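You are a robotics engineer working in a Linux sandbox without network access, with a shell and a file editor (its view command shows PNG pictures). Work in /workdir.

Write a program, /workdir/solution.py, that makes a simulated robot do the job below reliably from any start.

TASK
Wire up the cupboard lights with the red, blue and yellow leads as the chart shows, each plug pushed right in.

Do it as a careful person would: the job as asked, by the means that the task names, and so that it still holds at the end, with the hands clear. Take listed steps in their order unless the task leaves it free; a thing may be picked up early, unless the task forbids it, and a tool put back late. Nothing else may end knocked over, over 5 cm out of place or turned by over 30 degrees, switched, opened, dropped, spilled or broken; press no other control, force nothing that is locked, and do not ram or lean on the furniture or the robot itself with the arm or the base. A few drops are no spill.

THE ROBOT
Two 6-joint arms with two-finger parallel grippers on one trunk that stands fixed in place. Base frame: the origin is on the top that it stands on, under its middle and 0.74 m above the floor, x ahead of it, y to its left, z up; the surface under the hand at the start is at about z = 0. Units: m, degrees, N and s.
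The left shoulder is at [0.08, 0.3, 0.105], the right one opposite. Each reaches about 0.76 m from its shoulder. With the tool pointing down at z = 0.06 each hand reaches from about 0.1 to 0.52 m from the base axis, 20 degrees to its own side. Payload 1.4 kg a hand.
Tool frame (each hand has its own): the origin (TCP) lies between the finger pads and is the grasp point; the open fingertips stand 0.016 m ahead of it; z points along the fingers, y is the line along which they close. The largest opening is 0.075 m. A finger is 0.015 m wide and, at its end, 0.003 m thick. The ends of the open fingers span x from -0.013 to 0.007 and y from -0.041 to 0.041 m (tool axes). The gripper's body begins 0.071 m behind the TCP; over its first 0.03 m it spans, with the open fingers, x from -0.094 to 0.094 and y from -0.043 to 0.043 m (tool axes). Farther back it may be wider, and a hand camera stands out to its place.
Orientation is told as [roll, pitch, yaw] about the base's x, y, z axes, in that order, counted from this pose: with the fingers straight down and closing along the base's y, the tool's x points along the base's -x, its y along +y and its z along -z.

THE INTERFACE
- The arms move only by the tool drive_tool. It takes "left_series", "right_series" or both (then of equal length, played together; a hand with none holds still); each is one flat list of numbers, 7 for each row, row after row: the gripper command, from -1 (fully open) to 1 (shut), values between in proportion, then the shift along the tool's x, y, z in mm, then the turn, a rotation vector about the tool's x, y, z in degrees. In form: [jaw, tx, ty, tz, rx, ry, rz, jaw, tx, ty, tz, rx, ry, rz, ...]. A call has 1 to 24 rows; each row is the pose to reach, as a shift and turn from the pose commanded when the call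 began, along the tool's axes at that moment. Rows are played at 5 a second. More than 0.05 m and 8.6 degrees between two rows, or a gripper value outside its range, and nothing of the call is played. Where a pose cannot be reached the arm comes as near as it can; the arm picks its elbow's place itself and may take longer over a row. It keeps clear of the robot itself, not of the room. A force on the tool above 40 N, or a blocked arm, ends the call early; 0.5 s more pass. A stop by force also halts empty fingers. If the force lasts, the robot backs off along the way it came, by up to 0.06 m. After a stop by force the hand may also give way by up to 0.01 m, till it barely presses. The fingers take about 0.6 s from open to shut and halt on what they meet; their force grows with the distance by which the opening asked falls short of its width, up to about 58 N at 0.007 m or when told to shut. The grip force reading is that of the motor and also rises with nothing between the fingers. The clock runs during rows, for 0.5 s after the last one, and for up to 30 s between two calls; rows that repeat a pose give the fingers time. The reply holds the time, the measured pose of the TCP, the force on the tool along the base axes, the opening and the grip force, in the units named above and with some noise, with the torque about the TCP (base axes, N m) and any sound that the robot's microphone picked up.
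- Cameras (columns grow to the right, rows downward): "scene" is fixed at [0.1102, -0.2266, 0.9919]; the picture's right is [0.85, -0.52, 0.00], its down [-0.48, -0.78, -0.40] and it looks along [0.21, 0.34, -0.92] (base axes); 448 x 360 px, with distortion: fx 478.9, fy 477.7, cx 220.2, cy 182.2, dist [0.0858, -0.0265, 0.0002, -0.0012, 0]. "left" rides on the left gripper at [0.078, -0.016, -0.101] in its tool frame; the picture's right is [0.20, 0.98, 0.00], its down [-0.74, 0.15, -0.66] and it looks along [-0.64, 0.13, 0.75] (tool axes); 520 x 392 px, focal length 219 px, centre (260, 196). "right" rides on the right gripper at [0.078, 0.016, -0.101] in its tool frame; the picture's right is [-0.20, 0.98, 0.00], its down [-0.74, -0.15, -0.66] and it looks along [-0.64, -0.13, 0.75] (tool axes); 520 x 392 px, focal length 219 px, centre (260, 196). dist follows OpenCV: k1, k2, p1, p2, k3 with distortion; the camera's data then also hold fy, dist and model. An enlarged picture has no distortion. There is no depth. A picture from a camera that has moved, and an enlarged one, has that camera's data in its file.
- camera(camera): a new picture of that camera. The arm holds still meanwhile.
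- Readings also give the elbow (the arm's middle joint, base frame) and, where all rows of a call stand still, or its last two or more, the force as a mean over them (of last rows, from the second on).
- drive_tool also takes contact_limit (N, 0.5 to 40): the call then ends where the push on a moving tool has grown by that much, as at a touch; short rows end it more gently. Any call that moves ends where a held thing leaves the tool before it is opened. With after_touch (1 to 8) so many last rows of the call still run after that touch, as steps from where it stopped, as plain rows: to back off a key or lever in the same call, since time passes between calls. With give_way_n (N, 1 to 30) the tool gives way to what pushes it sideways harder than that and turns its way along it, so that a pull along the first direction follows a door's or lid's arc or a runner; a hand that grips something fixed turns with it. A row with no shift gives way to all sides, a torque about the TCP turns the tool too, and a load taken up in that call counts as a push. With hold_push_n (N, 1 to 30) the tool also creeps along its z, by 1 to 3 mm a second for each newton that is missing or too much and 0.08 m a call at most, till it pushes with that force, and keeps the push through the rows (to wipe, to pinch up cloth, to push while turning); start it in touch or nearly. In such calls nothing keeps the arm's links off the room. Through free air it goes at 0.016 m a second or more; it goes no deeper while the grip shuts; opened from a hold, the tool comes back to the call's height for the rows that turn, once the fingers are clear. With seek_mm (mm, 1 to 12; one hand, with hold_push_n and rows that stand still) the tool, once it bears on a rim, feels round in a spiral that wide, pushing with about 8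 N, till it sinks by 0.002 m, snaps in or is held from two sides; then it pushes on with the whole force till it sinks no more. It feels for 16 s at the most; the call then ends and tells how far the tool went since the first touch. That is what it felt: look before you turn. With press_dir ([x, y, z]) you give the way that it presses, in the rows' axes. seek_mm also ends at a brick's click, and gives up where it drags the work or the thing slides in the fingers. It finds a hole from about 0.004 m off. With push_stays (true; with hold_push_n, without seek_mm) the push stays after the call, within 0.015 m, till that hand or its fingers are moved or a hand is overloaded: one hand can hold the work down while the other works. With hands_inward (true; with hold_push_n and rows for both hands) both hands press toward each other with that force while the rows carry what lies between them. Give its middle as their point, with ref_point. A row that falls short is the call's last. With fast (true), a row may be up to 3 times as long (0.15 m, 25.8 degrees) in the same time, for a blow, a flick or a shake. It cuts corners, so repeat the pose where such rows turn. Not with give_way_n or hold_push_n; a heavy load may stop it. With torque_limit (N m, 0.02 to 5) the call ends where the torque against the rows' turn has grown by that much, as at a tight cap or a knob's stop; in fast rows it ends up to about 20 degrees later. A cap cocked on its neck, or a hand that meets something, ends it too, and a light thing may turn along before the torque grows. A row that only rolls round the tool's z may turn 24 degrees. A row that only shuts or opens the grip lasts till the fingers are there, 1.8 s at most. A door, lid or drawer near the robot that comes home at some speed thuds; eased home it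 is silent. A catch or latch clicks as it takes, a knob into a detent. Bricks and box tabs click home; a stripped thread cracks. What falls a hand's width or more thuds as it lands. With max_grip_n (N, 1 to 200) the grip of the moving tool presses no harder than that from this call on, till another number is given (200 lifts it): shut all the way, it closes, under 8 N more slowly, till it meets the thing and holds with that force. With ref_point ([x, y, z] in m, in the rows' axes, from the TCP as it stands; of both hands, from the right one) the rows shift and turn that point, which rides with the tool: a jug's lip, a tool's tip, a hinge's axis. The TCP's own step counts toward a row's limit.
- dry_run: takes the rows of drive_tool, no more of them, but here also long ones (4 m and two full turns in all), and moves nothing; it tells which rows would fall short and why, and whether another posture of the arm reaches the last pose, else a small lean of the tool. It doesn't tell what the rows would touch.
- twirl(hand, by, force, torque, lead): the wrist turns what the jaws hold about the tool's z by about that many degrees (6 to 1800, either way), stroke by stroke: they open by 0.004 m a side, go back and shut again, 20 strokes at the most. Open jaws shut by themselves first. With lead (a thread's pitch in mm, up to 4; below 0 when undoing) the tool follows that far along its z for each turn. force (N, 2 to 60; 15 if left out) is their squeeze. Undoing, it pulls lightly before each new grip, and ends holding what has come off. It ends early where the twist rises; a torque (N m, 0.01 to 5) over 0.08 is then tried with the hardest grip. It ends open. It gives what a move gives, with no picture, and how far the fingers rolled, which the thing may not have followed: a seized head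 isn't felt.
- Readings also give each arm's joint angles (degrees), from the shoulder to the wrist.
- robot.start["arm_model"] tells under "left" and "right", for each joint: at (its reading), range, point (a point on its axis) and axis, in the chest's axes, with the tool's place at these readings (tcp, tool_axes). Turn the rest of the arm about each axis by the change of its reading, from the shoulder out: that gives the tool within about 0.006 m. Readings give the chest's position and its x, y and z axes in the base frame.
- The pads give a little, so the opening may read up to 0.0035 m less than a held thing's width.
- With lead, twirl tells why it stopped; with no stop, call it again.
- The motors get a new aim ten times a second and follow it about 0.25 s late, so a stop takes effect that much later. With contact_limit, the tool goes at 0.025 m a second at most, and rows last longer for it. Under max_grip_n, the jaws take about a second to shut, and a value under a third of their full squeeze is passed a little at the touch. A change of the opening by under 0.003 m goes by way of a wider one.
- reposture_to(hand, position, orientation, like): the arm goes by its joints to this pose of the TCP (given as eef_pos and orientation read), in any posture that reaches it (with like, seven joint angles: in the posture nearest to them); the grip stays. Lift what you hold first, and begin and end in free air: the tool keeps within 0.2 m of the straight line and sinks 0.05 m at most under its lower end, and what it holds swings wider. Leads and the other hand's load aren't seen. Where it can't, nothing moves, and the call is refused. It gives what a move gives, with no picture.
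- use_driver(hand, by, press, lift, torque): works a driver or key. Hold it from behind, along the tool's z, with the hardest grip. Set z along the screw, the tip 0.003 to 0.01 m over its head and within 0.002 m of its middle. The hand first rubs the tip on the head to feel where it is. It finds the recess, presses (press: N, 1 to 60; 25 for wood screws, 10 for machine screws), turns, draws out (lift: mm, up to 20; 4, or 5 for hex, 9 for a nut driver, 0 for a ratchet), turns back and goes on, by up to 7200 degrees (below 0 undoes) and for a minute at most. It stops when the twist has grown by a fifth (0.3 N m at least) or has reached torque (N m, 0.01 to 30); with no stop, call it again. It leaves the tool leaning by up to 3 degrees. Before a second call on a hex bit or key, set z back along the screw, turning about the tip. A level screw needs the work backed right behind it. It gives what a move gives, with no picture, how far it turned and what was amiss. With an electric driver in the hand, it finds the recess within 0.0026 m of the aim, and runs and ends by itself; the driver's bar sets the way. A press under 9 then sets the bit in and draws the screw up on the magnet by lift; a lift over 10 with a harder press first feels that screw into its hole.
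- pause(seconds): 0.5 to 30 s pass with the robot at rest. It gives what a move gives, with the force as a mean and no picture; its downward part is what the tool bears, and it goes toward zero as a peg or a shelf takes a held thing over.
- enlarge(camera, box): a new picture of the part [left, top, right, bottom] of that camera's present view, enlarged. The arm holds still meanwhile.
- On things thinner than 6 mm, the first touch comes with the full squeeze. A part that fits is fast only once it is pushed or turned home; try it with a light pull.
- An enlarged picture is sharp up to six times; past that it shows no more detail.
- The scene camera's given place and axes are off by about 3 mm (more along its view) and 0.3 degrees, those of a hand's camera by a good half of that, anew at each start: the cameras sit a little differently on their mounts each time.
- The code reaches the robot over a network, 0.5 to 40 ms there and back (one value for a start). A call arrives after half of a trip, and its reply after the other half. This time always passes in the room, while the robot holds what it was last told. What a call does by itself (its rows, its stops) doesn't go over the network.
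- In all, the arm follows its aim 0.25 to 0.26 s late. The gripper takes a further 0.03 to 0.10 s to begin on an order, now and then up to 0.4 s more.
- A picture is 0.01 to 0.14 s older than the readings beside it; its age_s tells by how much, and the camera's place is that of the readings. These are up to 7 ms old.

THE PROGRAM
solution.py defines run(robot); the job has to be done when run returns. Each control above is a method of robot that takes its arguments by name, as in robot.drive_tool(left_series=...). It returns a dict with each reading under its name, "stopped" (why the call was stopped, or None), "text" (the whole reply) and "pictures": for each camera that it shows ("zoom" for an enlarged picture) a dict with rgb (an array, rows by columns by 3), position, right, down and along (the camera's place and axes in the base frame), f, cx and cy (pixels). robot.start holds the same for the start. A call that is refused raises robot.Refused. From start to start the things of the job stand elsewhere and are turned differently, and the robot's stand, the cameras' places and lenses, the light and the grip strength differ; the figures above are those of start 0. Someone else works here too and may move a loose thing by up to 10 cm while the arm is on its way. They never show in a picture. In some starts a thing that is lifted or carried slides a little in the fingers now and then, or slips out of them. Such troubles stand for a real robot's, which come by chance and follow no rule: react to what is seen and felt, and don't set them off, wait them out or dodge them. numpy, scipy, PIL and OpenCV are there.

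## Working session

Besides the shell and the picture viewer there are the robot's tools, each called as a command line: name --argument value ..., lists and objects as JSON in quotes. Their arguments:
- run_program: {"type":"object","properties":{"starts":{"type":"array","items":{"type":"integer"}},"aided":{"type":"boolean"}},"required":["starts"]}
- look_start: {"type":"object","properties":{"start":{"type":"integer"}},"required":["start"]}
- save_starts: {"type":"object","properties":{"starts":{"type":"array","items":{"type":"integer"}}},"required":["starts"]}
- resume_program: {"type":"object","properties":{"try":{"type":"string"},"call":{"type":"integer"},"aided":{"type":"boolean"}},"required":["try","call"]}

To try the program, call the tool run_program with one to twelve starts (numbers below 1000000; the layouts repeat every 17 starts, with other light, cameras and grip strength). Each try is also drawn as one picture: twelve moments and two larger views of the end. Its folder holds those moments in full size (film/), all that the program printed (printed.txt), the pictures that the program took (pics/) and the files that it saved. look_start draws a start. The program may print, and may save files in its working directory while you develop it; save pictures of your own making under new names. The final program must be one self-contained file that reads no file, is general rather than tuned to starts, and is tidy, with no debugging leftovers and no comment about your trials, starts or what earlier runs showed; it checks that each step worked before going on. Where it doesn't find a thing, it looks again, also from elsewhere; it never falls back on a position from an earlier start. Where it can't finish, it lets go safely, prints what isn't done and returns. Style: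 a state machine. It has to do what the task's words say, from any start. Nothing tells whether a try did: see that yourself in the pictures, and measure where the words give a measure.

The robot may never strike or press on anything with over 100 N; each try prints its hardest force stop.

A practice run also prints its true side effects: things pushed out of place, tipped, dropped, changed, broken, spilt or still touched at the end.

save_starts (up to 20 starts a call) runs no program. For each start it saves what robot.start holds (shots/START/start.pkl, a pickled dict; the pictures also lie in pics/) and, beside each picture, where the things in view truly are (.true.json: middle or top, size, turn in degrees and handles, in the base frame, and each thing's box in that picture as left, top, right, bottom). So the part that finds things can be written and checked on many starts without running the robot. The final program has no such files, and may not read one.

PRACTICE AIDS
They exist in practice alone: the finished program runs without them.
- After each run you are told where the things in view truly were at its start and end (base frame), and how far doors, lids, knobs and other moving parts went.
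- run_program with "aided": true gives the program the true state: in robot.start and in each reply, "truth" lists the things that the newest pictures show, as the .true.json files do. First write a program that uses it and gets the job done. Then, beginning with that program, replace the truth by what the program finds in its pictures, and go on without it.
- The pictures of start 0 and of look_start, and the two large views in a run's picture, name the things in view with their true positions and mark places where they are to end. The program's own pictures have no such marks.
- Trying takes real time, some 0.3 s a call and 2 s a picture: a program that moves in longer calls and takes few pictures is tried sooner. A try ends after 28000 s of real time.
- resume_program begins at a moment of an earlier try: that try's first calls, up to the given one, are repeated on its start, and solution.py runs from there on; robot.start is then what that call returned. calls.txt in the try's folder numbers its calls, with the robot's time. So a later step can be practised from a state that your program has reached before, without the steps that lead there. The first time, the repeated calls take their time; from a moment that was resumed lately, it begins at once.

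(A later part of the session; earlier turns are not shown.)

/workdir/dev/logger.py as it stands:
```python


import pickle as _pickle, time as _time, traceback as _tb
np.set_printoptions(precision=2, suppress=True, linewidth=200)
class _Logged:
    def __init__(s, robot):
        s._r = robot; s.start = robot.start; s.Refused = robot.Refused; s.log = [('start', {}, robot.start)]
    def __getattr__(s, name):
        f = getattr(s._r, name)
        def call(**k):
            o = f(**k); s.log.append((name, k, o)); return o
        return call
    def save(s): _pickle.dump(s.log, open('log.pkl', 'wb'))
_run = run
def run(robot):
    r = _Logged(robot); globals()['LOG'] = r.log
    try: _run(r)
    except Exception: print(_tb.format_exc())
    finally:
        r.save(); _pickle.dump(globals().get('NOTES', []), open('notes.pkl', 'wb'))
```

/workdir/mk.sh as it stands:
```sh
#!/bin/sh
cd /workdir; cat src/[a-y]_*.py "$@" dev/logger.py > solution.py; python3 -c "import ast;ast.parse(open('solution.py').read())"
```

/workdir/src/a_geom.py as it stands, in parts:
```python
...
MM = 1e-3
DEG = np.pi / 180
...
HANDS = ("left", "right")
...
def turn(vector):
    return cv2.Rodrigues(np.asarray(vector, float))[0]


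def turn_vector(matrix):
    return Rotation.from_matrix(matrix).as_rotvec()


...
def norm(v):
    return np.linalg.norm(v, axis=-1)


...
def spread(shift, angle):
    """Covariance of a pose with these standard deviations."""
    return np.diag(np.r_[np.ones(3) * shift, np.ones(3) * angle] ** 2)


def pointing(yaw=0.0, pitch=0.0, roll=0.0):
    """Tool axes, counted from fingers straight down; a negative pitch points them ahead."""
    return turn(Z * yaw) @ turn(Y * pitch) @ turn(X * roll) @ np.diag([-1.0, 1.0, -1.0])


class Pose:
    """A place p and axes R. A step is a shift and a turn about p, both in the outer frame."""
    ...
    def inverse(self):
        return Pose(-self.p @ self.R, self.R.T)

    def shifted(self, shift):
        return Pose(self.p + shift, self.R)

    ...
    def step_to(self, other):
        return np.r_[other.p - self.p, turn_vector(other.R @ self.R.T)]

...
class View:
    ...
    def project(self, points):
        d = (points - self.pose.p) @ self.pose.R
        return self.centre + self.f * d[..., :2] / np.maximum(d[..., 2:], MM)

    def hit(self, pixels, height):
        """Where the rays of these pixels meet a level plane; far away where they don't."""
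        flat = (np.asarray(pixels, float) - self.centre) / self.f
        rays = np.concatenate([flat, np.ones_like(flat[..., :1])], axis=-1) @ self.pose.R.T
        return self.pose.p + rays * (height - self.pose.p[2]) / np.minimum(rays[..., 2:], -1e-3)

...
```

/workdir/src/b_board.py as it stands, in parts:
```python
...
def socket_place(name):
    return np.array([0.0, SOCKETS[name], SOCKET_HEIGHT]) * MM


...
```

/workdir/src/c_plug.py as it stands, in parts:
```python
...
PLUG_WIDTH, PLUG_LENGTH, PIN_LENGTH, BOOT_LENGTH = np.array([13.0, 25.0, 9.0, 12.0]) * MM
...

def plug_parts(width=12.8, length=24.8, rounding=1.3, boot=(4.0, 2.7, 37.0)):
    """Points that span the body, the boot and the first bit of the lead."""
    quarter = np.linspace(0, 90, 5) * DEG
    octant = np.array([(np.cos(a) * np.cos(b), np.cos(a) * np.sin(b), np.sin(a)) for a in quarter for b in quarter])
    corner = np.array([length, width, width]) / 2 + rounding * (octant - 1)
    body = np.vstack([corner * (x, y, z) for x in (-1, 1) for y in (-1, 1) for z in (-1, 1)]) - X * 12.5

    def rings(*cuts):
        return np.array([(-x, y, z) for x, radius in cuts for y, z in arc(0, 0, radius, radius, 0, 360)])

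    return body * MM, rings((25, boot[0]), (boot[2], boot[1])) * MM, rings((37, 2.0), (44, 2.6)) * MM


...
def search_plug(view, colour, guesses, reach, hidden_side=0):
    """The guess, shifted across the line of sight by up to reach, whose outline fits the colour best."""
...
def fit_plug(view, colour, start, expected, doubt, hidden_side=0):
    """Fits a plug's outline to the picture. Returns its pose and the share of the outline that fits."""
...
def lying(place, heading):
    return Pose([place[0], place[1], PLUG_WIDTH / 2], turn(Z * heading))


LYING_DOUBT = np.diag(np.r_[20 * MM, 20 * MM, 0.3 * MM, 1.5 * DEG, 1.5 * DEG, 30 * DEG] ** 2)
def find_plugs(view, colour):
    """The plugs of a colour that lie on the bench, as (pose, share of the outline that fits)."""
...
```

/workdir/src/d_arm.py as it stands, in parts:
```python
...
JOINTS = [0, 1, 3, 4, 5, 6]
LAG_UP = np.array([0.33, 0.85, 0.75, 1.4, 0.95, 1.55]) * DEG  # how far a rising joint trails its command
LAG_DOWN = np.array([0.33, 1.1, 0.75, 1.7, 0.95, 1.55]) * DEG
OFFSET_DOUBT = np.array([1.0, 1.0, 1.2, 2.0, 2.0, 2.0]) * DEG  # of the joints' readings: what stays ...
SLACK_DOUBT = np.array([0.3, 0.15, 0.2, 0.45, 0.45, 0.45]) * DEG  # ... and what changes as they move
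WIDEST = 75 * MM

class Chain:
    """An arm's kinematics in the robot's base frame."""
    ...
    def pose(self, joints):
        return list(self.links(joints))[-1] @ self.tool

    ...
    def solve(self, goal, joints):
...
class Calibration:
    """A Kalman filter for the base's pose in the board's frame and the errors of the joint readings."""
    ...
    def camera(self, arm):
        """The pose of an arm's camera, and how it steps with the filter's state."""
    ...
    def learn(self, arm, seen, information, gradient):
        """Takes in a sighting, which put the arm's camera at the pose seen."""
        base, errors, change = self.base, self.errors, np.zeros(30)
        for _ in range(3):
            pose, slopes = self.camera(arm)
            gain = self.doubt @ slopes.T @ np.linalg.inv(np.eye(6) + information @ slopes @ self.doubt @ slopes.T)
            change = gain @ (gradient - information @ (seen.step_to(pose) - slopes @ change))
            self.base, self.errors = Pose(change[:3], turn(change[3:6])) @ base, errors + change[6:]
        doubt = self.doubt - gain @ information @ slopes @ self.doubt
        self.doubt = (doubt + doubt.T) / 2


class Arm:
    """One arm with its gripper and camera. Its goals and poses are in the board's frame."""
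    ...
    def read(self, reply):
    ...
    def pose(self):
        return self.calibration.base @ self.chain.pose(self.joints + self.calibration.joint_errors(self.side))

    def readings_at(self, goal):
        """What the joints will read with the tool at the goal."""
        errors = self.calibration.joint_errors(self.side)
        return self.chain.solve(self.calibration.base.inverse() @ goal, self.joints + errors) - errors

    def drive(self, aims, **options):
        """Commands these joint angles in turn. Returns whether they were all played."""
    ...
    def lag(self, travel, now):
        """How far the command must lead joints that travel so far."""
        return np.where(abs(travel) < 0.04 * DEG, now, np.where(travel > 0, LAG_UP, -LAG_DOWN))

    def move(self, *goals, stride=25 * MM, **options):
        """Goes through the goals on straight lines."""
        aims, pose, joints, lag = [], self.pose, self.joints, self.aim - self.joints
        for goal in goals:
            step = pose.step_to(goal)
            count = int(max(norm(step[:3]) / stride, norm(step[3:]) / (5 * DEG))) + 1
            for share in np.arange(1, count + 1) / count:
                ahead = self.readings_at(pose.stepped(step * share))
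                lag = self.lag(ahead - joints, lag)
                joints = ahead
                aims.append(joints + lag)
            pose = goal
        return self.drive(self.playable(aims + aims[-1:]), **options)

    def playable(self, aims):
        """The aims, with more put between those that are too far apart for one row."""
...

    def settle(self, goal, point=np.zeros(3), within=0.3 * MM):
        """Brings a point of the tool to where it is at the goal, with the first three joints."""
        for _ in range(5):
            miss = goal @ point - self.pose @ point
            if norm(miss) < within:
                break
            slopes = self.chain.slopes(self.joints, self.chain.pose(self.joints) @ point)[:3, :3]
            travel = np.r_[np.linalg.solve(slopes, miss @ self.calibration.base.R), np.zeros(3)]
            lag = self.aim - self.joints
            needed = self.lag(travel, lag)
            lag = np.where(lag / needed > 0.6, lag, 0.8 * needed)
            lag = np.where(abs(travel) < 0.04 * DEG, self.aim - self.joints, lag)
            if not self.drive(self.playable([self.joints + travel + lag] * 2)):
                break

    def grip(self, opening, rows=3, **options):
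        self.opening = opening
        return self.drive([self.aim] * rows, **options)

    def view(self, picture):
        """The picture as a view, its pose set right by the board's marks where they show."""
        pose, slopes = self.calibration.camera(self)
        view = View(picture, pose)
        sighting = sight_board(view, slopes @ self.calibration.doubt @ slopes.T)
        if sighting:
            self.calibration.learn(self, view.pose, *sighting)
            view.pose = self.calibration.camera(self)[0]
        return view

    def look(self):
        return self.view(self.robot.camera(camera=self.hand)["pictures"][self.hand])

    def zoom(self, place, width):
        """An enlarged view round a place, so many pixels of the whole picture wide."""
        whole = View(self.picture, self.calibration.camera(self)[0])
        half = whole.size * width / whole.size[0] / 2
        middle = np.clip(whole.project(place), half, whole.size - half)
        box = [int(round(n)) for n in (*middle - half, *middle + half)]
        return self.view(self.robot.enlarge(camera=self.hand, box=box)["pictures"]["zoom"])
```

```bash
cd /workdir && python3 - <<'E'
s=open('src/c_plug.py').read()
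s=s.replace("width=12.8, length=24.8, rounding=1.3, boot=(4.0, 2.7, 37.0)","width=12.7, length=24.9, rounding=1.45, boot=(4.05, 2.35, 36.3)")
open('src/c_plug.py','w').write(s)
s=open('src/d_arm.py').read()
s=s.replace("[0.33, 0.85, 0.75, 1.4, 0.95, 1.55]","[0.27, 0.85, 0.65, 0.5, 0.5, 0.5]").replace("[0.33, 1.1, 0.75, 1.7, 0.95, 1.55]","[0.27, 0.95, 0.95, 0.6, 0.45, 0.45]")
s=s.replace("WIDEST = 75","STIFFNESS = np.array([55.0, 60.0, 60.0, 20.0, 17.0, 15.0])  # N m per radian\nWIDEST = 75")
s=s.replace("def move(self, *goals, stride=25 * MM, **options)","def move(self, *goals, stride=25 * MM, rest=4, **options)").replace("aims + aims[-1:]","aims + aims[-1:] * rest")
a=s.index("    def settle("); b=s.index("    def grip(")
s=s[:a]+'''    def nudge(self, point, place):
        """Brings a point of the tool to a place nearby with the first three joints, sparing the slack wrist."""
        slopes = self.chain.slopes(self.joints, self.chain.pose(self.joints) @ point)[:3, :3]
        travel = np.r_[np.linalg.solve(slopes, (place - self.pose @ point) @ self.calibration.base.R), np.zeros(3)]
        lag = self.aim - self.joints
        needed = self.lag(travel, lag)
        lag = np.where(lag * needed > 0.6 * needed ** 2, lag, needed)
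        return self.drive(self.playable([self.joints + lag + travel * share for share in (0.3, 0.65, 1, 1, 1)]))

'''+s[b:]
s=s.replace("abs(travel) < 0.04 * DEG, now","abs(travel) < 0.06 * DEG, now")
s=s.replace("def view(self, picture):","def view(self, picture, fewest=2):").replace("doubt @ slopes.T)\n        if sighting","doubt @ slopes.T, fewest)\n        if sighting")
open('src/d_arm.py','w').write(s)
E
cat > dev/xlib.py <<'E'

NOTES=[]
def tell(a,tag):
    p=a.pose; e=Rotation.from_matrix(p.R@np.diag([-1.,1,-1])).as_euler('xyz',degrees=True)
    print(len(LOG)-1,tag,p.p/MM,e,'F',a.force,'lag',(a.aim-a.joints)/DEG,'gap %.1f'%(a.gap/MM),a.reply['stopped'] or '',*[l for l in a.reply['text'].split('\n') if ':' not in l or 'ound' in l or 'hear' in l])
def note(v,**k): NOTES.append(dict(call=len(LOG)-1,pose=(v.pose.p,v.pose.R),**{n:(p.p,p.R) for n,p in k.items()}))
E
cat > dev/x3.py <<'E'
def run(robot):
    cal=Calibration(Pose([-.38,-.07,0]))
    L,R=[Arm(robot,h,cal) for h in HANDS]
    for a in (L,R): print(a.hand,a.view(a.picture,5).marks,cal.base.p,cal.base.heading/DEG)
    for a,colour,sock,sel in ((L,'red','driver OUT',max),(R,'blue','light B IN',min),(R,'red','switch IN',min)):
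        sc=robot.camera(camera='scene')
        ts=[t for t in sc['truth'] if t['name']==colour+' plug']
        t=sel(ts,key=lambda t:t['centre'][1]); place=cal.base@np.array(t['centre'])
        a.opening=32*MM; side=-1 if a is L else 1
        a.move(Pose([place[0]-.03,place[1],.08],pointing(0,-10*DEG)))
        v=a.look(); ps=find_plugs(v,colour); print(v.marks,place,[(p.p/MM,p.heading/DEG,s) for p,s in ps])
        plug=min(ps,key=lambda p:norm(p[0].p-place))[0]
        def grasp(plug,h):
            Rt=pointing(plug.heading,-15*DEG); tip=plug@(-X*14.5*MM); tip[2]=h
            return Pose(tip-Rt@[-.0035,0,.016],Rt)
        for h in (40*MM,18*MM,3*MM):
            g=grasp(plug,h)
            if h>30*MM: a.move(g)
            else: a.nudge(Z*0,g.p)
            v=a.look(); tell(a,'moved %s %d'%(g.p/MM,v.marks))
            v=a.zoom(plug@(-X*.015),130)
            s,gs=search_plug(v,colour,[plug],6*MM); st=lying(v.hit(v.project(gs.p),6.5*MM),gs.heading)
            plug,sh=fit_plug(v,colour,st,st,LYING_DOUBT); print('   plug',plug.p/MM,plug.heading/DEG,sh,s); note(v,plug=plug)
        held=a.pose.inverse()@plug; print('   held0',held.p/MM); held0=held
        a.grip(0); tell(a,'gripped')
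        def inhand(held,sig,side=side):
            exp=a.pose@held
            v=a.zoom(exp@(-X*.012),110); exp=a.pose@held
            s,gs=search_plug(v,colour,[exp],5*MM,side)
            Rr=np.kron(np.eye(2),exp.R)
            plug,sh=fit_plug(v,colour,gs,exp,Rr@np.diag((np.array(sig)*np.r_[[MM]*3,[DEG]*3])**2)@Rr.T,side); note(v,plug=plug)
            h=a.pose.inverse()@plug
            fr,_=fit_plug(v,colour,plug,exp,spread(10*MM,10*DEG),side)
            print('   held',h.p/MM,turn_vector(h.R@held0.R.T)/DEG,'%.2f %.2f'%(s,sh),'tip',(plug@(X*PIN_LENGTH)-socket_place(sock))/MM,turn_vector(plug.R)/DEG,v.marks,'free',plug.step_to(fr)/np.r_[[MM]*3,[DEG]*3])
            return h
        held=inhand(held,(1,3,.3,2,.5,5))
        a.move(a.pose.shifted(Z*.035))
        hole=socket_place(sock)
        def at(x): return Pose(hole+X*(x-PIN_LENGTH))@held.inverse()
        a.move(at(-.035).shifted(Z*.005),at(-.022)); v=a.look(); tell(a,'near %d'%v.marks); held=inhand(held,(.4,.5,.4,1,.5,1))
        a.move(at(-.014)); v=a.look(); tell(a,'near2 %d'%v.marks); tip=held@(X*PIN_LENGTH)
        for x in (-8,-4,-1,2):
            a.nudge(tip,hole+X*x*MM); pre=(a.pose@tip-hole)/MM; v=a.look(); tell(a,'glide %d %d pre %s tip %s'%(x,v.marks,pre,(a.pose@tip-hole)/MM))
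        inhand(held,(.4,.5,.4,1,.5,1))
        trim=a.aim-a.joints; Rd=at(0).R
        for F in (2,4,6,9,12,15,18):
            p=a.pose@tip; goal=Pose(p-Rd@tip,Rd); qd=a.readings_at(goal)
            if F>2: trim=trim+.6*(qd-a.joints)
            J=a.chain.slopes(a.joints,a.chain.pose(a.joints)@tip)
            aim=qd+trim+J[:3].T@(cal.base.R.T@X*F)/STIFFNESS
            a.drive(a.playable([a.aim+(aim-a.aim)*s for s in (.3,.65,1,1,1,1)])); v=a.look(); tell(a,'push %d %d tip %s'%(F,v.marks,(a.pose@tip-hole)/MM)); inhand(held,(2,1,2,1,3,1))
        a.drive(a.playable([a.aim+(a.joints-a.aim)*s for s in (.3,.65,1,1,1)])); v=a.look(); tell(a,'relaxed'); h=inhand(held,(2,1,2,1,3,1))
        a.grip(24*MM); v=a.look(); tell(a,'opened'); h=inhand(h,(2,2,2,3,3,3),0); plug=a.pose@h
        a.move(a.pose.shifted(Z*.04-X*.01)); v=a.look(); tell(a,'up'); inhand(a.pose.inverse()@plug,(2,1,1,3,3,3),0)
        a.move(Pose([-.12,.22 if a is L else -.2,.11],pointing(0,-5*DEG)))
E
./mk.sh dev/xlib.py dev/x3.py
```

```text
(no output)
```

run_program --starts '[14]' --aided true

```text
start 14: the program ran to its end; ended at 147 s after 182 calls; force stops 0; side effects: none; picture: runs/008_start14/film.png
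truly, at the start (base frame, m): red link lead middle [0.221, 0.145, 0.003]; red plug middle [0.278, 0.257, 0.007], turned -139.0 degrees; red plug middle [0.283, 0.032, 0.007], turned 147.0 degrees; blue link lead middle [0.265, -0.057, 0.003]; blue plug middle [0.335, -0.032, 0.007], turned -165.0 degrees; blue plug middle [0.297, -0.127, 0.007], turned 116.0 degrees; yellow link lead middle [0.182, 0.018, 0.002]; yellow plug middle [0.212, 0.281, 0.007], turned -133.0 degrees; yellow plug middle [0.332, -0.197, 0.007], turned 166.0 degrees; steel face plate middle [0.472, -0.297, 0.04], turned -92.0 degrees; orange cross screwdriver middle [0.341, 0.395, 0.093], turned 0.0 degrees; grid frame middle [0.297, -0.297, 0.04], turned -88.0 degrees; brown fuse carrier middle [0.457, -0.421, 0.016], turned -90.0 degrees; red fuse carrier middle [0.457, -0.465, 0.016], turned -90.0 degrees; brown fuse carrier middle [0.513, -0.465, 0.016], turned -90.0 degrees; wiring chart middle [0.633, 0.073, 0.133], turned -97.0 degrees
truly, at the end (base frame, m): red link lead middle [0.306, 0.074, 0.018]; red plug middle [0.329, 0.135, 0.007], turned -3.0 degrees; red plug middle [0.362, -0.017, 0.031], turned -172.0 degrees; blue link lead middle [0.293, -0.096, 0.014]; blue plug middle [0.335, -0.04, 0.007], turned -79.0 degrees; blue plug middle [0.362, -0.135, 0.031], turned -72.0 degrees; yellow link lead middle [0.182, 0.018, 0.002]; yellow plug middle [0.212, 0.281, 0.007], turned -133.0 degrees; yellow plug middle [0.332, -0.197, 0.007], turned 166.0 degrees; orange cross screwdriver middle [0.341, 0.395, 0.093], turned 0.0 degrees; hinge screw middle [0.28, 0.395, 0.018], turned 0.0 degrees; hinge screw middle [0.24, 0.395, 0.018], turned 0.0 degrees; grid frame middle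 [0.297, -0.297, 0.04], turned -88.0 degrees; steel face plate middle [0.472, -0.297, 0.04], turned -92.0 degrees; brown fuse carrier middle [0.457, -0.421, 0.016], turned -90.0 degrees; red fuse carrier middle [0.513, -0.421, 0.016], turned -90.0 degrees
9   16.42] [ 5.16 -1.7  -1.88] 0.87 0.80 tip [0.86 0.42 1.24] [-0.21 -0.83 -0.25] 0 free [ 0.57 -0.19 -0.38 -1.34 -0.55 -0.17]
159 push 6 9 tip [1.15 0.44 0.86] [-30.1  -79.44  41.78] [ -0.26 -13.14  -0.41] F [-10.42  -2.68  -3.24] lag [-1.51  0.39 -1.77 -4.81  3.82 -0.56] gap 11.8 
   held [-19.11  -0.89  16.4 ] [ 5.11 -1.63 -1.86] 0.86 0.80 tip [1.22 0.44 1.27] [-0.2 -0.7 -0. ] 0 free [ 1.3  -0.34 -0.82 -1.51 -1.63 -0.11]
162 push 9 10 tip [2.52 0.36 0.83] [-28.75 -79.48  41.7 ] [ -0.2  -13.23  -0.51] F [-11.82  -2.96  -3.55] lag [-2.07  0.12 -2.22 -6.48  5.44 -0.48] gap 11.8 
   held [-19.02  -0.87  16.32] [ 5.09 -1.47 -1.86] 0.87 0.77 tip [2.49 0.38 1.27] [-0.12 -0.64 -0.1 ] 0 free [ 0.65 -0.21 -0.42 -1.35 -0.69 -0.18]
165 push 12 10 tip [3.41 0.45 0.88] [-27.8  -79.35  41.92] [ -0.04 -12.93  -0.69] F [-15.92  -2.92  -4.47] lag [-2.69 -0.14 -2.65 -8.42  7.27 -0.63] gap 11.8 
   held [-19.11  -0.89  16.36] [ 5.11 -1.72 -1.88] 0.86 0.78 tip [3.47 0.45 1.34] [ 0.01 -0.58 -0.21] 0 free [ 0.67 -0.21 -0.44 -1.32 -0.69 -0.17]
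168 push 15 10 tip [7.85 0.35 0.85] [-23.4  -79.31  41.78] [  0.24 -13.14  -1.12] F [-13.3   -0.75  -2.96] lag [-3.01 -0.51 -2.86 -9.99  9.11 -0.67] gap 11.8  heard: snap
   held [-19.11  -0.91  16.53] [ 5.08 -1.39 -1.85] 0.86 0.80 tip [7.95 0.32 1.09] [ 0.32 -0.47 -0.62] 0 free [ 1.44 -0.37 -0.92 -1.53 -1.83 -0.09]
171 push 18 10 tip [7.88 0.37 0.84] [-23.25 -79.5   42.06] [ -0.26 -12.6   -0.43] F [-20.9   -1.97  -6.29] lag [ -3.98  -0.66  -3.47 -12.33  10.88  -0.74] gap 11.8 
   held [-19.19  -0.93  16.65] [ 5.11 -1.45 -1.85] 0.88 0.81 tip [8.1  0.31 1.  ] [-0.2   0.02 -0.05] 0 free [ 1.64 -0.42 -1.05 -1.6  -2.13 -0.07]
174 relaxed [-23.29 -79.55  42.02] [ -0.25 -12.63  -0.39] F [-0.51 -1.2  -1.  ] lag [-0.33  0.12 -0.24 -0.33  0.55  0.18] gap 11.8 
   held [-19.12  -0.91  16.53] [ 5.09 -1.42 -1.86] 0.90 0.78 tip [7.97 0.32 1.07] [-0.17  0.01  0.02] 0 free [ 1.87 -0.45 -1.19 -1.71 -2.51 -0.03]
177 opened [-23.12 -79.59  42.05] [ -0.26 -12.63  -0.43] F [-0.31 -0.6  -0.3 ] lag [-0.3   0.12 -0.24 -0.32  0.55  0.22] gap 24.1 
   held [-19.1   -0.79  16.62] [ 4.5  -2.1  -1.93] 1.00 0.94 tip [8.14 0.4  1.12] [ 0.37 -0.66  0.2 ] 0 free [ 0.21 -0.02 -0.12  0.15 -0.32  0.08]
180 up [-30.17 -81.62  82.53] [ -0.08 -12.67  -0.88] F [ 0.2  -1.51 -3.8 ] lag [ 0.55 -1.01 -0.62  0.38  0.62  0.5 ] gap 24.1 
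   held [-16.86   1.43  57.01] [ 4.18 -2.54 -2.11] 1.00 0.99 tip [7.8  0.27 1.79] [ 0.84 -1.12  0.07] 2 free [-0.24  0.03  0.25 -0.17  0.21 -0.04]
```

```bash
cd /workdir && head -76 runs/008_start14/printed.txt | cut -c1-215
```

```text
left 11 [-0.39 -0.05 -0.  ] -2.6092340602516844
right 5 [-0.37 -0.07 -0.  ] -0.5403366082297956
6 [-0.09  0.19  0.01] [(array([-108.88,  188.31,    6.43]), np.float64(-159.71574751782418), np.float64(0.8145161290322581))]
6 moved [-88.22 195.94  54.55] 7 [-91.92 194.27  58.81] [  -0.69  -13.73 -129.05] F [-3.6   0.13 -2.2 ] lag [0. 0. 0. 0. 0. 0.] gap 32.6 
   plug [-106.54  189.54    6.38] -157.96544160080978 0.717948717948718 0.73848414
9 moved [-86.13 197.8   32.55] 4 [-84.54 197.67  31.91] [  -7.84  -17.09 -126.33] F [-3.3   0.13 -1.3 ] lag [-0.34  0.4  -0.26 -0.16 -0.17  0.08] gap 32.6 
   plug [-106.04  189.85    6.14] -157.84677027883285 0.7535211267605634 0.7746479
12 moved [-85.65 198.15  17.55] 3 [-81.07 197.3   19.03] [ -10.76  -18.62 -125.44] F [-3.41 -1.17 -0.1 ] lag [-0.24  0.69 -0.09 -0.29 -0.18  0.18] gap 32.6 
   plug [-104.73  189.77    6.13] -156.42810685475078 0.6992481203007519 0.8179804
   held0 [-14.69 -11.18  21.02]
14 gripped [-81.04 197.65  18.9 ] [ -10.91  -18.66 -125.4 ] F [-3.9   0.33 -0.3 ] lag [-0.19  0.53  0.02 -0.35 -0.24  0.25] gap 12.2 
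   held [-16.97  -7.15  20.91] [1.26 0.81 3.59] 0.19 0.03 tip [-111.33   95.87  -22.93] [   0.93   -1.04 -160.32] 0 free [ 2.16  0.03  1.61 -0.04  1.71  4.04]
19 near 0 [-59.31  85.6   39.76] [-10.72 -17.88  33.53] F [-4.39  0.74 -1.  ] lag [-0.08  0.5  -0.79 -1.49  0.07  1.16] gap 12.2 
   held [-17.1   -6.82  20.82] [1.46 0.95 3.97] 0.29 0.04 tip [-26.01   1.75  -2.45] [ 0.46  1.27 -1.79] 0 free [ 0.45  0.56  0.32 -2.1  -1.11  1.44]
22 near2 0 [-53.91  85.51  38.89] [-10.43 -17.77  34.02] F [-6.19  1.65 -1.  ] lag [-0.18  0.81 -1.18 -1.73  1.08  1.71] gap 12.2 
24 glide -8 0 pre [-16.69   2.2   -3.69] tip [-16.69   2.2   -3.69] [-49.51  85.13  39.46] [ -8.95 -16.94  34.24] F [-7.88  2.16 -1.2 ] lag [-0.54  0.51 -1.01 -3.86  1.06  1.37] gap 11.8 
26 glide -4 0 pre [-6.3  -2.62  2.51] tip [-6.3  -2.62  2.51] [-39.16  80.28  45.56] [ -9.67 -16.76  34.79] F [-6.8  -0.25 -0.2 ] lag [-0.83  0.76 -0.56 -4.72  1.53  1.27] gap 11.8 
28 glide -1 2 pre [-3.87 -3.27  0.1 ] tip [-5.82 -4.23 -0.12] [-38.45  78.57  43.42] [ -9.14 -16.08  34.8 ] F [-10.4   -0.22   0.69] lag [-1.13  1.07 -1.23 -4.68  2.24  1.15] gap 11.8 
30 glide 2 3 pre [-3.95 -3.05 -0.12] tip [-3.81 -2.45 -1.14] [-36.    80.08  43.27] [ -8.82 -14.54  35.47] F [-12.41  -1.02   0.79] lag [-1.33  1.12 -0.98 -6.02  3.59  1.12] gap 11.8 
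   held [-17.18  -6.61  20.76] [1.59 1.04 4.21] 0.24 0.04 tip [-3.87 -2.28 -1.09] [-0.08  5.07  0.38] 0 free [ 0.56  0.95 -0.52 -1.16  1.15  1.84]
33 push 2 0 tip [-2.62 -3.25 -1.92] [-35.56  79.56  40.91] [-11.18 -16.44  35.96] F [-2.82 -2.28  3.6 ] lag [-0.77 -0.76  0.58 -9.54  5.81  1.17] gap 11.8 
   held [-18.37  -6.4   18.13] [0.72 2.61 4.21] 0.20 0.09 tip [-2.78 -2.25  0.61] [-0.91  3.99  0.17] 0 free [-0.56  0.43  2.54 -2.49 -6.95  5.25]
36 push 4 1 tip [-2.14 -3.5  -1.53] [-35.37  79.3   40.59] [-11.39 -17.71  35.79] F [-3.72 -2.28  4.7 ] lag [ -1.09  -0.73   0.27 -11.32   6.34   1.27] gap 11.8 
   held [-18.68  -6.16  16.41] [1.6  0.81 4.09] 0.21 0.14 tip [-2.83 -2.15  2.97] [-0.18  0.86  0.13] 0 free [ 0.09  0.34  0.71  1.51 -4.07  1.82]
39 push 6 2 tip [-2.46 -6.5   0.64] [-35.65  75.87  42.72] [-12.09 -17.42  37.03] F [-5.72 -3.37  3.89] lag [ -1.12  -1.09   0.03 -12.97   7.32   1.23] gap 11.8 
   held [-18.37  -6.47  18.04] [0.77 2.4  4.18] 0.26 0.13 tip [-2.69 -5.55  3.29] [-0.99  2.48  1.02] 0 free [ 1.1   1.09 -0.52 -2.   -2.33  0.91]
42 push 9 2 tip [-4.4  -3.52 -2.38] [-37.6   79.48  39.89] [-10.99 -17.63  35.21] F [-8.32 -3.05  3.7 ] lag [ -1.19  -1.28  -0.82 -15.     8.93   0.5 ] gap 11.8 
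   held [-18.42  -5.99  15.98] [1.68 0.54 4.29] 0.24 0.17 tip [-5.51 -2.22  2.47] [ 0.24  0.86 -0.48] 0 free [-0.06  0.38  0.87  0.89 -3.58  3.65]
45 push 12 0 tip [-8.64 -3.73 -3.02] [-41.82  79.44  39.32] [-11.33 -17.32  35.2 ] F [-0.6 -0.7  1.4] lag [0. 0. 0. 0. 0. 0.] gap 11.8 stopped in row 6 (left hand): the arm was blocked; the commanded pose is now the
   held [-18.24  -6.31  18.11] [0.41 3.05 4.2 ] 0.23 0.11 tip [-8.98 -2.75 -0.61] [-0.45  3.73 -0.62] 0 free [ 1.01  1.91 -0.88 -0.73 -0.94  2.59]
48 push 15 0 tip [-6.64 -4.05 -1.41] [-40.15  78.5   39.89] [-13.49 -18.21  37.38] F [-0.01 -2.1   1.  ] lag [0. 0. 0. 0. 0. 0.] gap 11.8 stopped in row 9 (left hand): the arm was blocked; the commanded pose is now 
   held [-18.2   -5.9   17.62] [0.37 3.21 4.26] 0.24 0.13 tip [-7.53 -2.73  1.3 ] [-1.65  1.94  0.79] 0 free [ 0.95  2.88 -0.71  0.05 -2.34  7.49]
51 push 18 0 tip [-6.07 -3.98 -0.94] [-39.64  78.58  40.18] [-13.51 -18.52  37.3 ] F [-0.8 -0.8  0.8] lag [0. 0. 0. 0. 0. 0.] gap 11.8 stopped in row 9 (left hand): the arm was blocked; the commanded pose is now the
   held [-18.37  -6.19  16.8 ] [1.23 1.52 4.34] 0.23 0.09 tip [-7.   -2.79  2.93] [-1.28 -0.21  0.72] 0 free [-1.84 -0.05  2.64 -1.71 -4.85  6.45]
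54 relaxed [-40.07  78.43  40.03] [-13.44 -18.44  37.32] F [-1.7  -0.69  0.5 ] lag [-0.06 -0.02  0.01 -0.13  0.02 -0.11] gap 11.8 
   held [-18.12  -6.14  18.14] [0.15 3.57 4.26] 0.22 0.12 tip [-7.15 -3.03  1.03] [-1.48  2.21  0.75] 0 free [ 0.73  0.81 -0.27 -0.81 -1.54  1.44]
57 opened [-39.09  77.73  40.36] [-13.77 -18.57  37.36] F [-0.9 -0.4  0.5] lag [-0.1   0.01 -0.05  0.2   0.06 -0.07] gap 24.1 
   held [-15.82  -4.91  19.85] [0.65 3.66 3.19] 0.22 0.12 tip [-7.83 -4.   -1.05] [-2.49  1.73  1.48] 0 free [ 1.03  0.56 -0.59 -6.26 -3.16  8.64]
60 up [-41.81  78.6   84.76] [-15.49 -20.18  38.71] F [ 0.61  1.2  -2.  ] lag [ 0.13 -0.2  -1.    1.92 -0.4   0.07] gap 24.1 
   held [ 3.41  7.21 60.29] [-0.64  1.83  3.18] 0.22 0.13 tip [-13.44  -4.11  -1.54] [-0.92 -1.38  3.05] 0 free [-0.91  0.67 -1.55  5.12  6.21  2.47]
8 [-0.08 -0.2   0.01] [(array([ -29.23, -100.72,    6.48]), np.float64(-15.701807947280324), np.float64(0.9936708860759493)), (array([ -68.19, -197.9 ,    6.39]), np.float64(-30.161870668967435), np.float64(1.0))]
67 moved [ -87.23 -186.83   54.55] 8 [ -86.44 -184.8    53.83] [  0.03 -15.24 -30.41] F [ 0.29 -0.7   2.  ] lag [ 0.01  0.8   0.6  -0.63  0.42  0.31] gap 32.2 
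   plug [ -68.29 -196.38    6.39] -30.981456942470214 0.9793103448275862 0.984158
70 moved [ -87.17 -185.04   32.55] 5 [ -87.35 -185.51   32.74] [ -4.07 -13.68 -29.4 ] F [-2.82 -2.98 -1.51] lag [ 0.01  0.88 -0.93 -0.61  0.36  0.24] gap 32.2 
   plug [ -68.56 -196.03    6.23] -30.993588335796737 0.9852941176470589 0.8490574
73 moved [ -87.43 -184.69   17.55] 5 [ -86.47 -183.59   17.52] [ -6.75 -12.63 -28.58] F [-3.03 -3.47  0.39] lag [ 0.11  0.7  -0.65 -0.55  0.34  0.21] gap 32.2 
   plug [ -68.73 -195.83    6.14] -31.034478263721386 0.8473282442748091 0.577326
   held0 [-18.43  -0.38  15.94]
75 gripped [ -86.24 -183.23   17.86] [ -6.67 -12.59 -28.58] F [-2.83 -3.48 -0.61] lag [ 0.12  0.69 -0.56 -0.53  0.37  0.24] gap 11.8 
   held [-18.97  -0.42  16.09] [ 2.27 -0.02 -2.19] 0.88 0.79 tip [-60.18  -1.17 -22.65] [ -2.98   1.41 -29.38] 0 free [ 2.32 -2.46 -2.05 -4.14 -1.97  0.33]
79 near 6 [ -53.78 -197.77   40.05] [ -3.52 -13.04   0.15] F [-4.33 -3.36 -0.61] lag [-0.18  0.73 -0.84 -0.78 -0.47 -0.6 ] gap 11.8 
   held [-19.1   -0.45  16.11] [ 3.05  0.1  -2.31] 0.98 0.84 tip [-22.55  -0.15  -0.32] [-0.93  0.29 -0.02] 0 free [ 4.38 -1.24 -2.77 -3.57 -5.4   0.12]
82 near2 6 [ -45.37 -198.51   40.67] [ -2.42 -13.41  -0.08] F [-5.51 -2.35 -1.92] lag [-0.    0.86 -0.98 -0.54 -0.11 -0.18] gap 11.8 
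84 glide -8 6 pre [-7.35  0.52  0.1 ] tip [-7.43  0.87 -0.04] [ -38.75 -196.73   40.06] [ -2.36 -13.57  -0.55] F [-5.02 -2.65 -1.32] lag [-0.35  0.77 -0.78 -0.6  -0.23 -0.22] gap 11.8 
86 glide -4 6 pre [-3.56  0.93 -0.09] tip [-4.05  0.75  0.56] [ -35.41 -196.59   40.55] [ -2.35 -13.79  -1.02] F [-4.92 -2.35 -1.12] lag [-0.45  0.64 -0.61 -0.62 -0.22 -0.3 ] gap 11.8 
88 glide -1 7 pre [-2.49 -0.45 -0.39] tip [-2.9  -0.13  0.01] [ -34.21 -197.3    40.08] [ -2.35 -13.64  -1.34] F [-5.73 -2.74 -0.42] lag [-0.43  0.75 -0.75 -0.83 -0.04 -0.26] gap 11.8 
90 glide 2 7 pre [-2.47 -0.18 -0.37] tip [-2.92 -0.13  0.04] [ -34.13 -197.2    40.4 ] [ -2.12 -13.12  -1.65] F [-7.41 -1.42 -0.53] lag [-0.5   1.13 -1.14 -1.38  0.46 -0.31] gap 11.8 
   held [-19.12  -0.45  16.22] [ 3.74  0.17 -2.5 ] 0.98 0.89 tip [-2.88 -0.13 -0.07] [-0.28  0.29 -1.49] 0 free [ 3.7  -1.1  -2.35 -2.44 -4.58  0.05]
93 push 2 8 tip [-0.74  1.05  1.35] [ -31.97 -196.73   41.72] [ -1.97 -13.09  -0.45] F [-7.32 -1.62 -0.33] lag [-0.55  0.66 -0.71 -3.41  1.52 -0.72] gap 11.8 
   held [-19.63  -0.56  16.51] [ 3.85 -0.81 -2.51] 1.00 0.90 tip [-0.13  0.94  1.22] [-0.24 -0.66 -0.2 ] 0 free [ 3.29 -0.89 -2.01 -2.66 -4.64  0.04]
96 push 4 8 tip [-0.04  1.03  1.38] [ -31.21 -196.73   41.92] [ -2.22 -12.78  -0.35] F [-8.82 -2.4  -2.24] lag [-0.65  0.55 -1.68 -4.34  2.5  -0.33] gap 11.8 
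   held [-19.6   -0.56  16.49] [ 3.84 -0.81 -2.49] 1.00 0.89 tip [0.54 0.91 1.26] [-0.46 -0.35 -0.16] 0 free [ 3.16 -0.89 -1.96 -2.56 -4.39  0.01]
99 push 6 8 tip [0.12 1.02 1.4 ] [ -31.06 -196.74   41.92] [ -2.21 -12.82  -0.34] F [-8.9  -0.8  -3.14] lag [-0.82  0.39 -2.07 -5.89  3.46 -0.35] gap 11.8 
   held [-19.61  -0.56  16.49] [ 3.84 -0.82 -2.51] 1.00 0.89 tip [0.7  0.91 1.29] [-0.47 -0.4  -0.14] 0 free [ 3.4  -0.95 -2.1  -2.69 -4.72  0.01]
102 push 9 8 tip [0.87 0.99 1.49] [ -30.32 -196.74   41.97] [ -2.2  -12.89  -0.42] F [-10.49  -0.68  -3.64] lag [-1.06  0.01 -2.55 -7.88  4.62 -0.43] gap 11.8 
   held [-19.59  -0.56  16.49] [ 3.81 -0.76 -2.48] 1.00 0.89 tip [1.43 0.87 1.37] [-0.41 -0.41 -0.24] 0 free [ 3.22 -0.89 -1.99 -2.68 -4.45  0.02]
105 push 12 8 tip [1.74 1.   1.45] [ -29.48 -196.75   41.86] [ -2.17 -13.02  -0.38] F [-13.8   -2.35  -5.86] lag [-1.42 -0.2  -3.43 -9.98  5.81 -0.41] gap 11.8 
   held [-19.63  -0.57  16.54] [ 3.85 -0.78 -2.52] 1.00 0.89 tip [2.36 0.88 1.28] [-0.44 -0.56 -0.16] 0 free [ 3.16 -0.88 -1.94 -2.52 -4.4   0.  ]
108 push 15 7 tip [2.49 0.95 1.55] [ -28.69 -196.74   42.04] [ -2.22 -12.86  -0.47] F [-17.58  -1.1   -7.18] lag [ -1.78  -0.49  -3.98 -12.     6.9   -0.51] gap 11.8 
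   held [-19.57  -0.55  16.43] [ 3.79 -0.78 -2.5 ] 1.00 0.90 tip [3.02 0.85 1.48] [-0.42 -0.4  -0.26] 0 free [ 3.5  -0.96 -2.15 -2.77 -4.93  0.07]
111 push 18 8 tip [6.35 0.86 1.74] [ -24.92 -196.74   42.01] [ -2.08 -13.29  -0.72] F [-16.58  -1.82  -8.67] lag [ -1.84  -1.03  -4.32 -13.93   8.05  -0.57] gap 11.8  heard: snap
   held [-19.51  -0.53  16.49] [ 3.8  -0.52 -2.52] 1.00 0.90 tip [6.83 0.77 1.56] [-0.3  -0.56 -0.49] 0 free [ 3.46 -0.97 -2.11 -2.78 -4.78  0.  ]
114 relaxed [ -24.95 -196.77   41.97] [ -2.06 -13.36  -0.71] F [ 0.61  0.89 -1.  ] lag [-0.18  0.05 -0.21 -0.46  0.33  0.14] gap 11.8 
   held [-19.53  -0.54  16.51] [ 3.8  -0.55 -2.53] 1.00 0.90 tip [6.84 0.74 1.55] [-0.29 -0.68 -0.47] 0 free [ 3.49 -0.98 -2.13 -2.82 -4.75 -0.02]
117 opened [ -24.83 -196.81   41.96] [ -2.05 -13.34  -0.71] F [-0.3  0.3  0.4] lag [-0.17  0.06 -0.23 -0.45  0.34  0.15] gap 24.1 
   held [-20.52  -0.99  17.63] [ 5.55 -2.17 -2.62] 0.88 0.82 tip [8.16 0.17 0.95] [-2.01 -2.28 -0.66] 0 free [ 0.43 -0.07 -0.24  0.15 -0.72  0.15]
```

```bash
cd /workdir && cat > dev/stiff.py <<'E'
import sys; sys.path.insert(0,'dev')
from lib import *
import re
rows=[]
for run in sys.argv[1:]:
  log=pickle.load(open(run+'/log.pkl','rb')); st=log[0][2]
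  for h in HANDS:
    ch=Chain(st['arm_model'][h],st['chest position'])
    def rd(o):
        r,p,y=np.array(o[h+'_orientation'])*DEG; return Pose(o[h+'_eef_pos'],pointing(y,p,r))
    cmd=rd(st)
    for i,(n,k,o) in enumerate(log):
        if h+'_series' not in k: continue
        r=np.array(k[h+'_series'][-6:]); cmd=cmd@Pose(r[:3]*MM,turn(r[3:]*DEG))
        if o['stopped']: cmd=rd(o); print(o['stopped']); continue
        q=ch.solve(rd(o),np.array(o[h+'_joint angles'])[JOINTS]*DEG); qc=ch.solve(cmd,q)
        J=ch.slopes(q,rd(o).p); w=np.r_[o[h+'_contact_force'],o[h+'_moment']]
        if abs(qc-q)[3]>2.5*DEG and h=='right':
            print(i,(qc-q)/DEG,-J.T@w,w); rows.append((qc-q,-J.T@w))
L=np.array([r[0] for r in rows]);T=np.array([r[1] for r in rows])
for j in range(6): print(j,np.polyfit(L[:,j],T[:,j],1))
for t in log[-1][2]['truth']:
    if 'plug' in t['name']: print(t)
print(log[168][2]['text'][-300:], log[168][2].keys())
E
python3 dev/stiff.py runs/008_start14
```

```text
stopped in row 6 (left hand): the arm was blocked; the commanded pose is now the measured one
stopped in row 9 (left hand): the arm was blocked; the commanded pose is now the measured one
stopped in row 9 (left hand): the arm was blocked; the commanded pose is now the measured one
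92 [-0.55  0.66 -0.71 -3.41  1.52 -0.72] [-0.67 -0.51 -2.33 -1.73  0.36  0.04] [-7.3  -1.7  -0.3   0.02 -0.02 -0.05]
95 [-0.65  0.55 -1.68 -4.34  2.5  -0.33] [-0.7  -1.21 -3.33 -2.16  0.38  0.09] [-8.8  -2.5  -2.2   0.03 -0.01 -0.04]
98 [-0.82  0.39 -2.07 -5.89  3.46 -0.35] [-1.16 -1.54 -3.42 -2.08  0.72  0.  ] [-8.9  -0.9  -3.1   0.08  0.12 -0.05]
101 [-1.06  0.01 -2.55 -7.88  4.62 -0.43] [-1.49 -1.96 -4.15 -2.6   0.88  0.06] [-10.5   -0.8   -3.6    0.     0.28  -0.02]
104 [-1.42 -0.2  -3.43 -9.98  5.81 -0.41] [-1.54 -2.79 -5.78 -3.43  0.95  0.13] [-13.8   -2.5   -5.8    0.08   0.22  -0.01]
107 [ -1.78  -0.49  -3.98 -12.     6.9   -0.51] [-2.5  -3.3  -6.89 -4.04  1.41  0.06] [-17.6   -1.3   -7.1    0.1    0.15  -0.03]
110 [ -1.84  -1.03  -4.32 -13.93   8.05  -0.57] [-2.14 -3.83 -7.18 -4.    1.21  0.12] [-16.6   -2.    -8.6    0.07   0.19  -0.01]
155 [-1.    0.5  -1.44 -3.66  2.62 -0.63] [-1.09 -1.69 -3.54 -2.37  0.45  0.16] [-8.8  -4.6  -2.9   0.01  0.   -0.07]
158 [-1.51  0.39 -1.77 -4.81  3.82 -0.56] [-2.05 -1.86 -3.66 -2.42  0.86  0.08] [-10.4   -2.8   -3.2   -0.03   0.05  -0.08]
161 [-2.07  0.12 -2.22 -6.48  5.44 -0.48] [-2.39 -2.11 -4.15 -2.78  1.03  0.14] [-11.8   -3.1   -3.5   -0.03   0.12  -0.04]
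164 [-2.69 -0.14 -2.65 -8.42  7.27 -0.63] [-3.54 -2.58 -5.19 -3.46  1.47  0.15] [-15.9   -3.1   -4.4    0.     0.05  -0.04]
167 [-3.01 -0.51 -2.86 -9.99  9.11 -0.67] [-3.5  -1.82 -3.84 -2.64  1.49  0.09] [-13.3   -0.9   -2.9    0.03   0.1    0.01]
170 [ -3.98  -0.66  -3.47 -12.33  10.88  -0.74] [-5.25 -3.4  -6.45 -4.17  2.15  0.16] [-20.9   -2.2   -6.2    0.07   0.     0.01]
0 [73.82  0.06]
1 [90.86 -2.15]
2 [79.26 -1.08]
3 [12.07 -1.24]
4 [10.15  0.05]
5 [-8.3   0.02]
{'name': 'red plug', 'centre': [0.329, 0.135, 0.007], 'size': [0.013, 0.013, 0.046], 'yaw': -3.0, 'tilt': 90, 'foot_top_z': [0.0, 0.013]}
{'name': 'red plug', 'centre': [0.362, -0.017, 0.031], 'size': [0.013, 0.013, 0.046], 'yaw': -172.0, 'tilt': 89, 'foot_top_z': [0.025, 0.038]}
{'name': 'blue plug', 'centre': [0.335, -0.04, 0.007], 'size': [0.013, 0.013, 0.046], 'yaw': -79.0, 'tilt': 90, 'foot_top_z': [0.0, 0.013]}
{'name': 'blue plug', 'centre': [0.362, -0.135, 0.031], 'size': [0.013, 0.013, 0.046], 'yaw': -72.0, 'tilt': 91, 'foot_top_z': [0.024, 0.038]}
{'name': 'yellow plug', 'centre': [0.212, 0.281, 0.007], 'size': [0.013, 0.013, 0.046], 'yaw': -133.0, 'tilt': 90, 'foot_top_z': [0.0, 0.013]}
{'name': 'yellow plug', 'centre': [0.332, -0.197, 0.007], 'size': [0.013, 0.013, 0.046], 'yaw': 166.0, 'tilt': 90, 'foot_top_z': [0.0, 0.013]}
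taken dict_keys(['stopped', 'text', 'taken', 'truth', 'pictures'])
```

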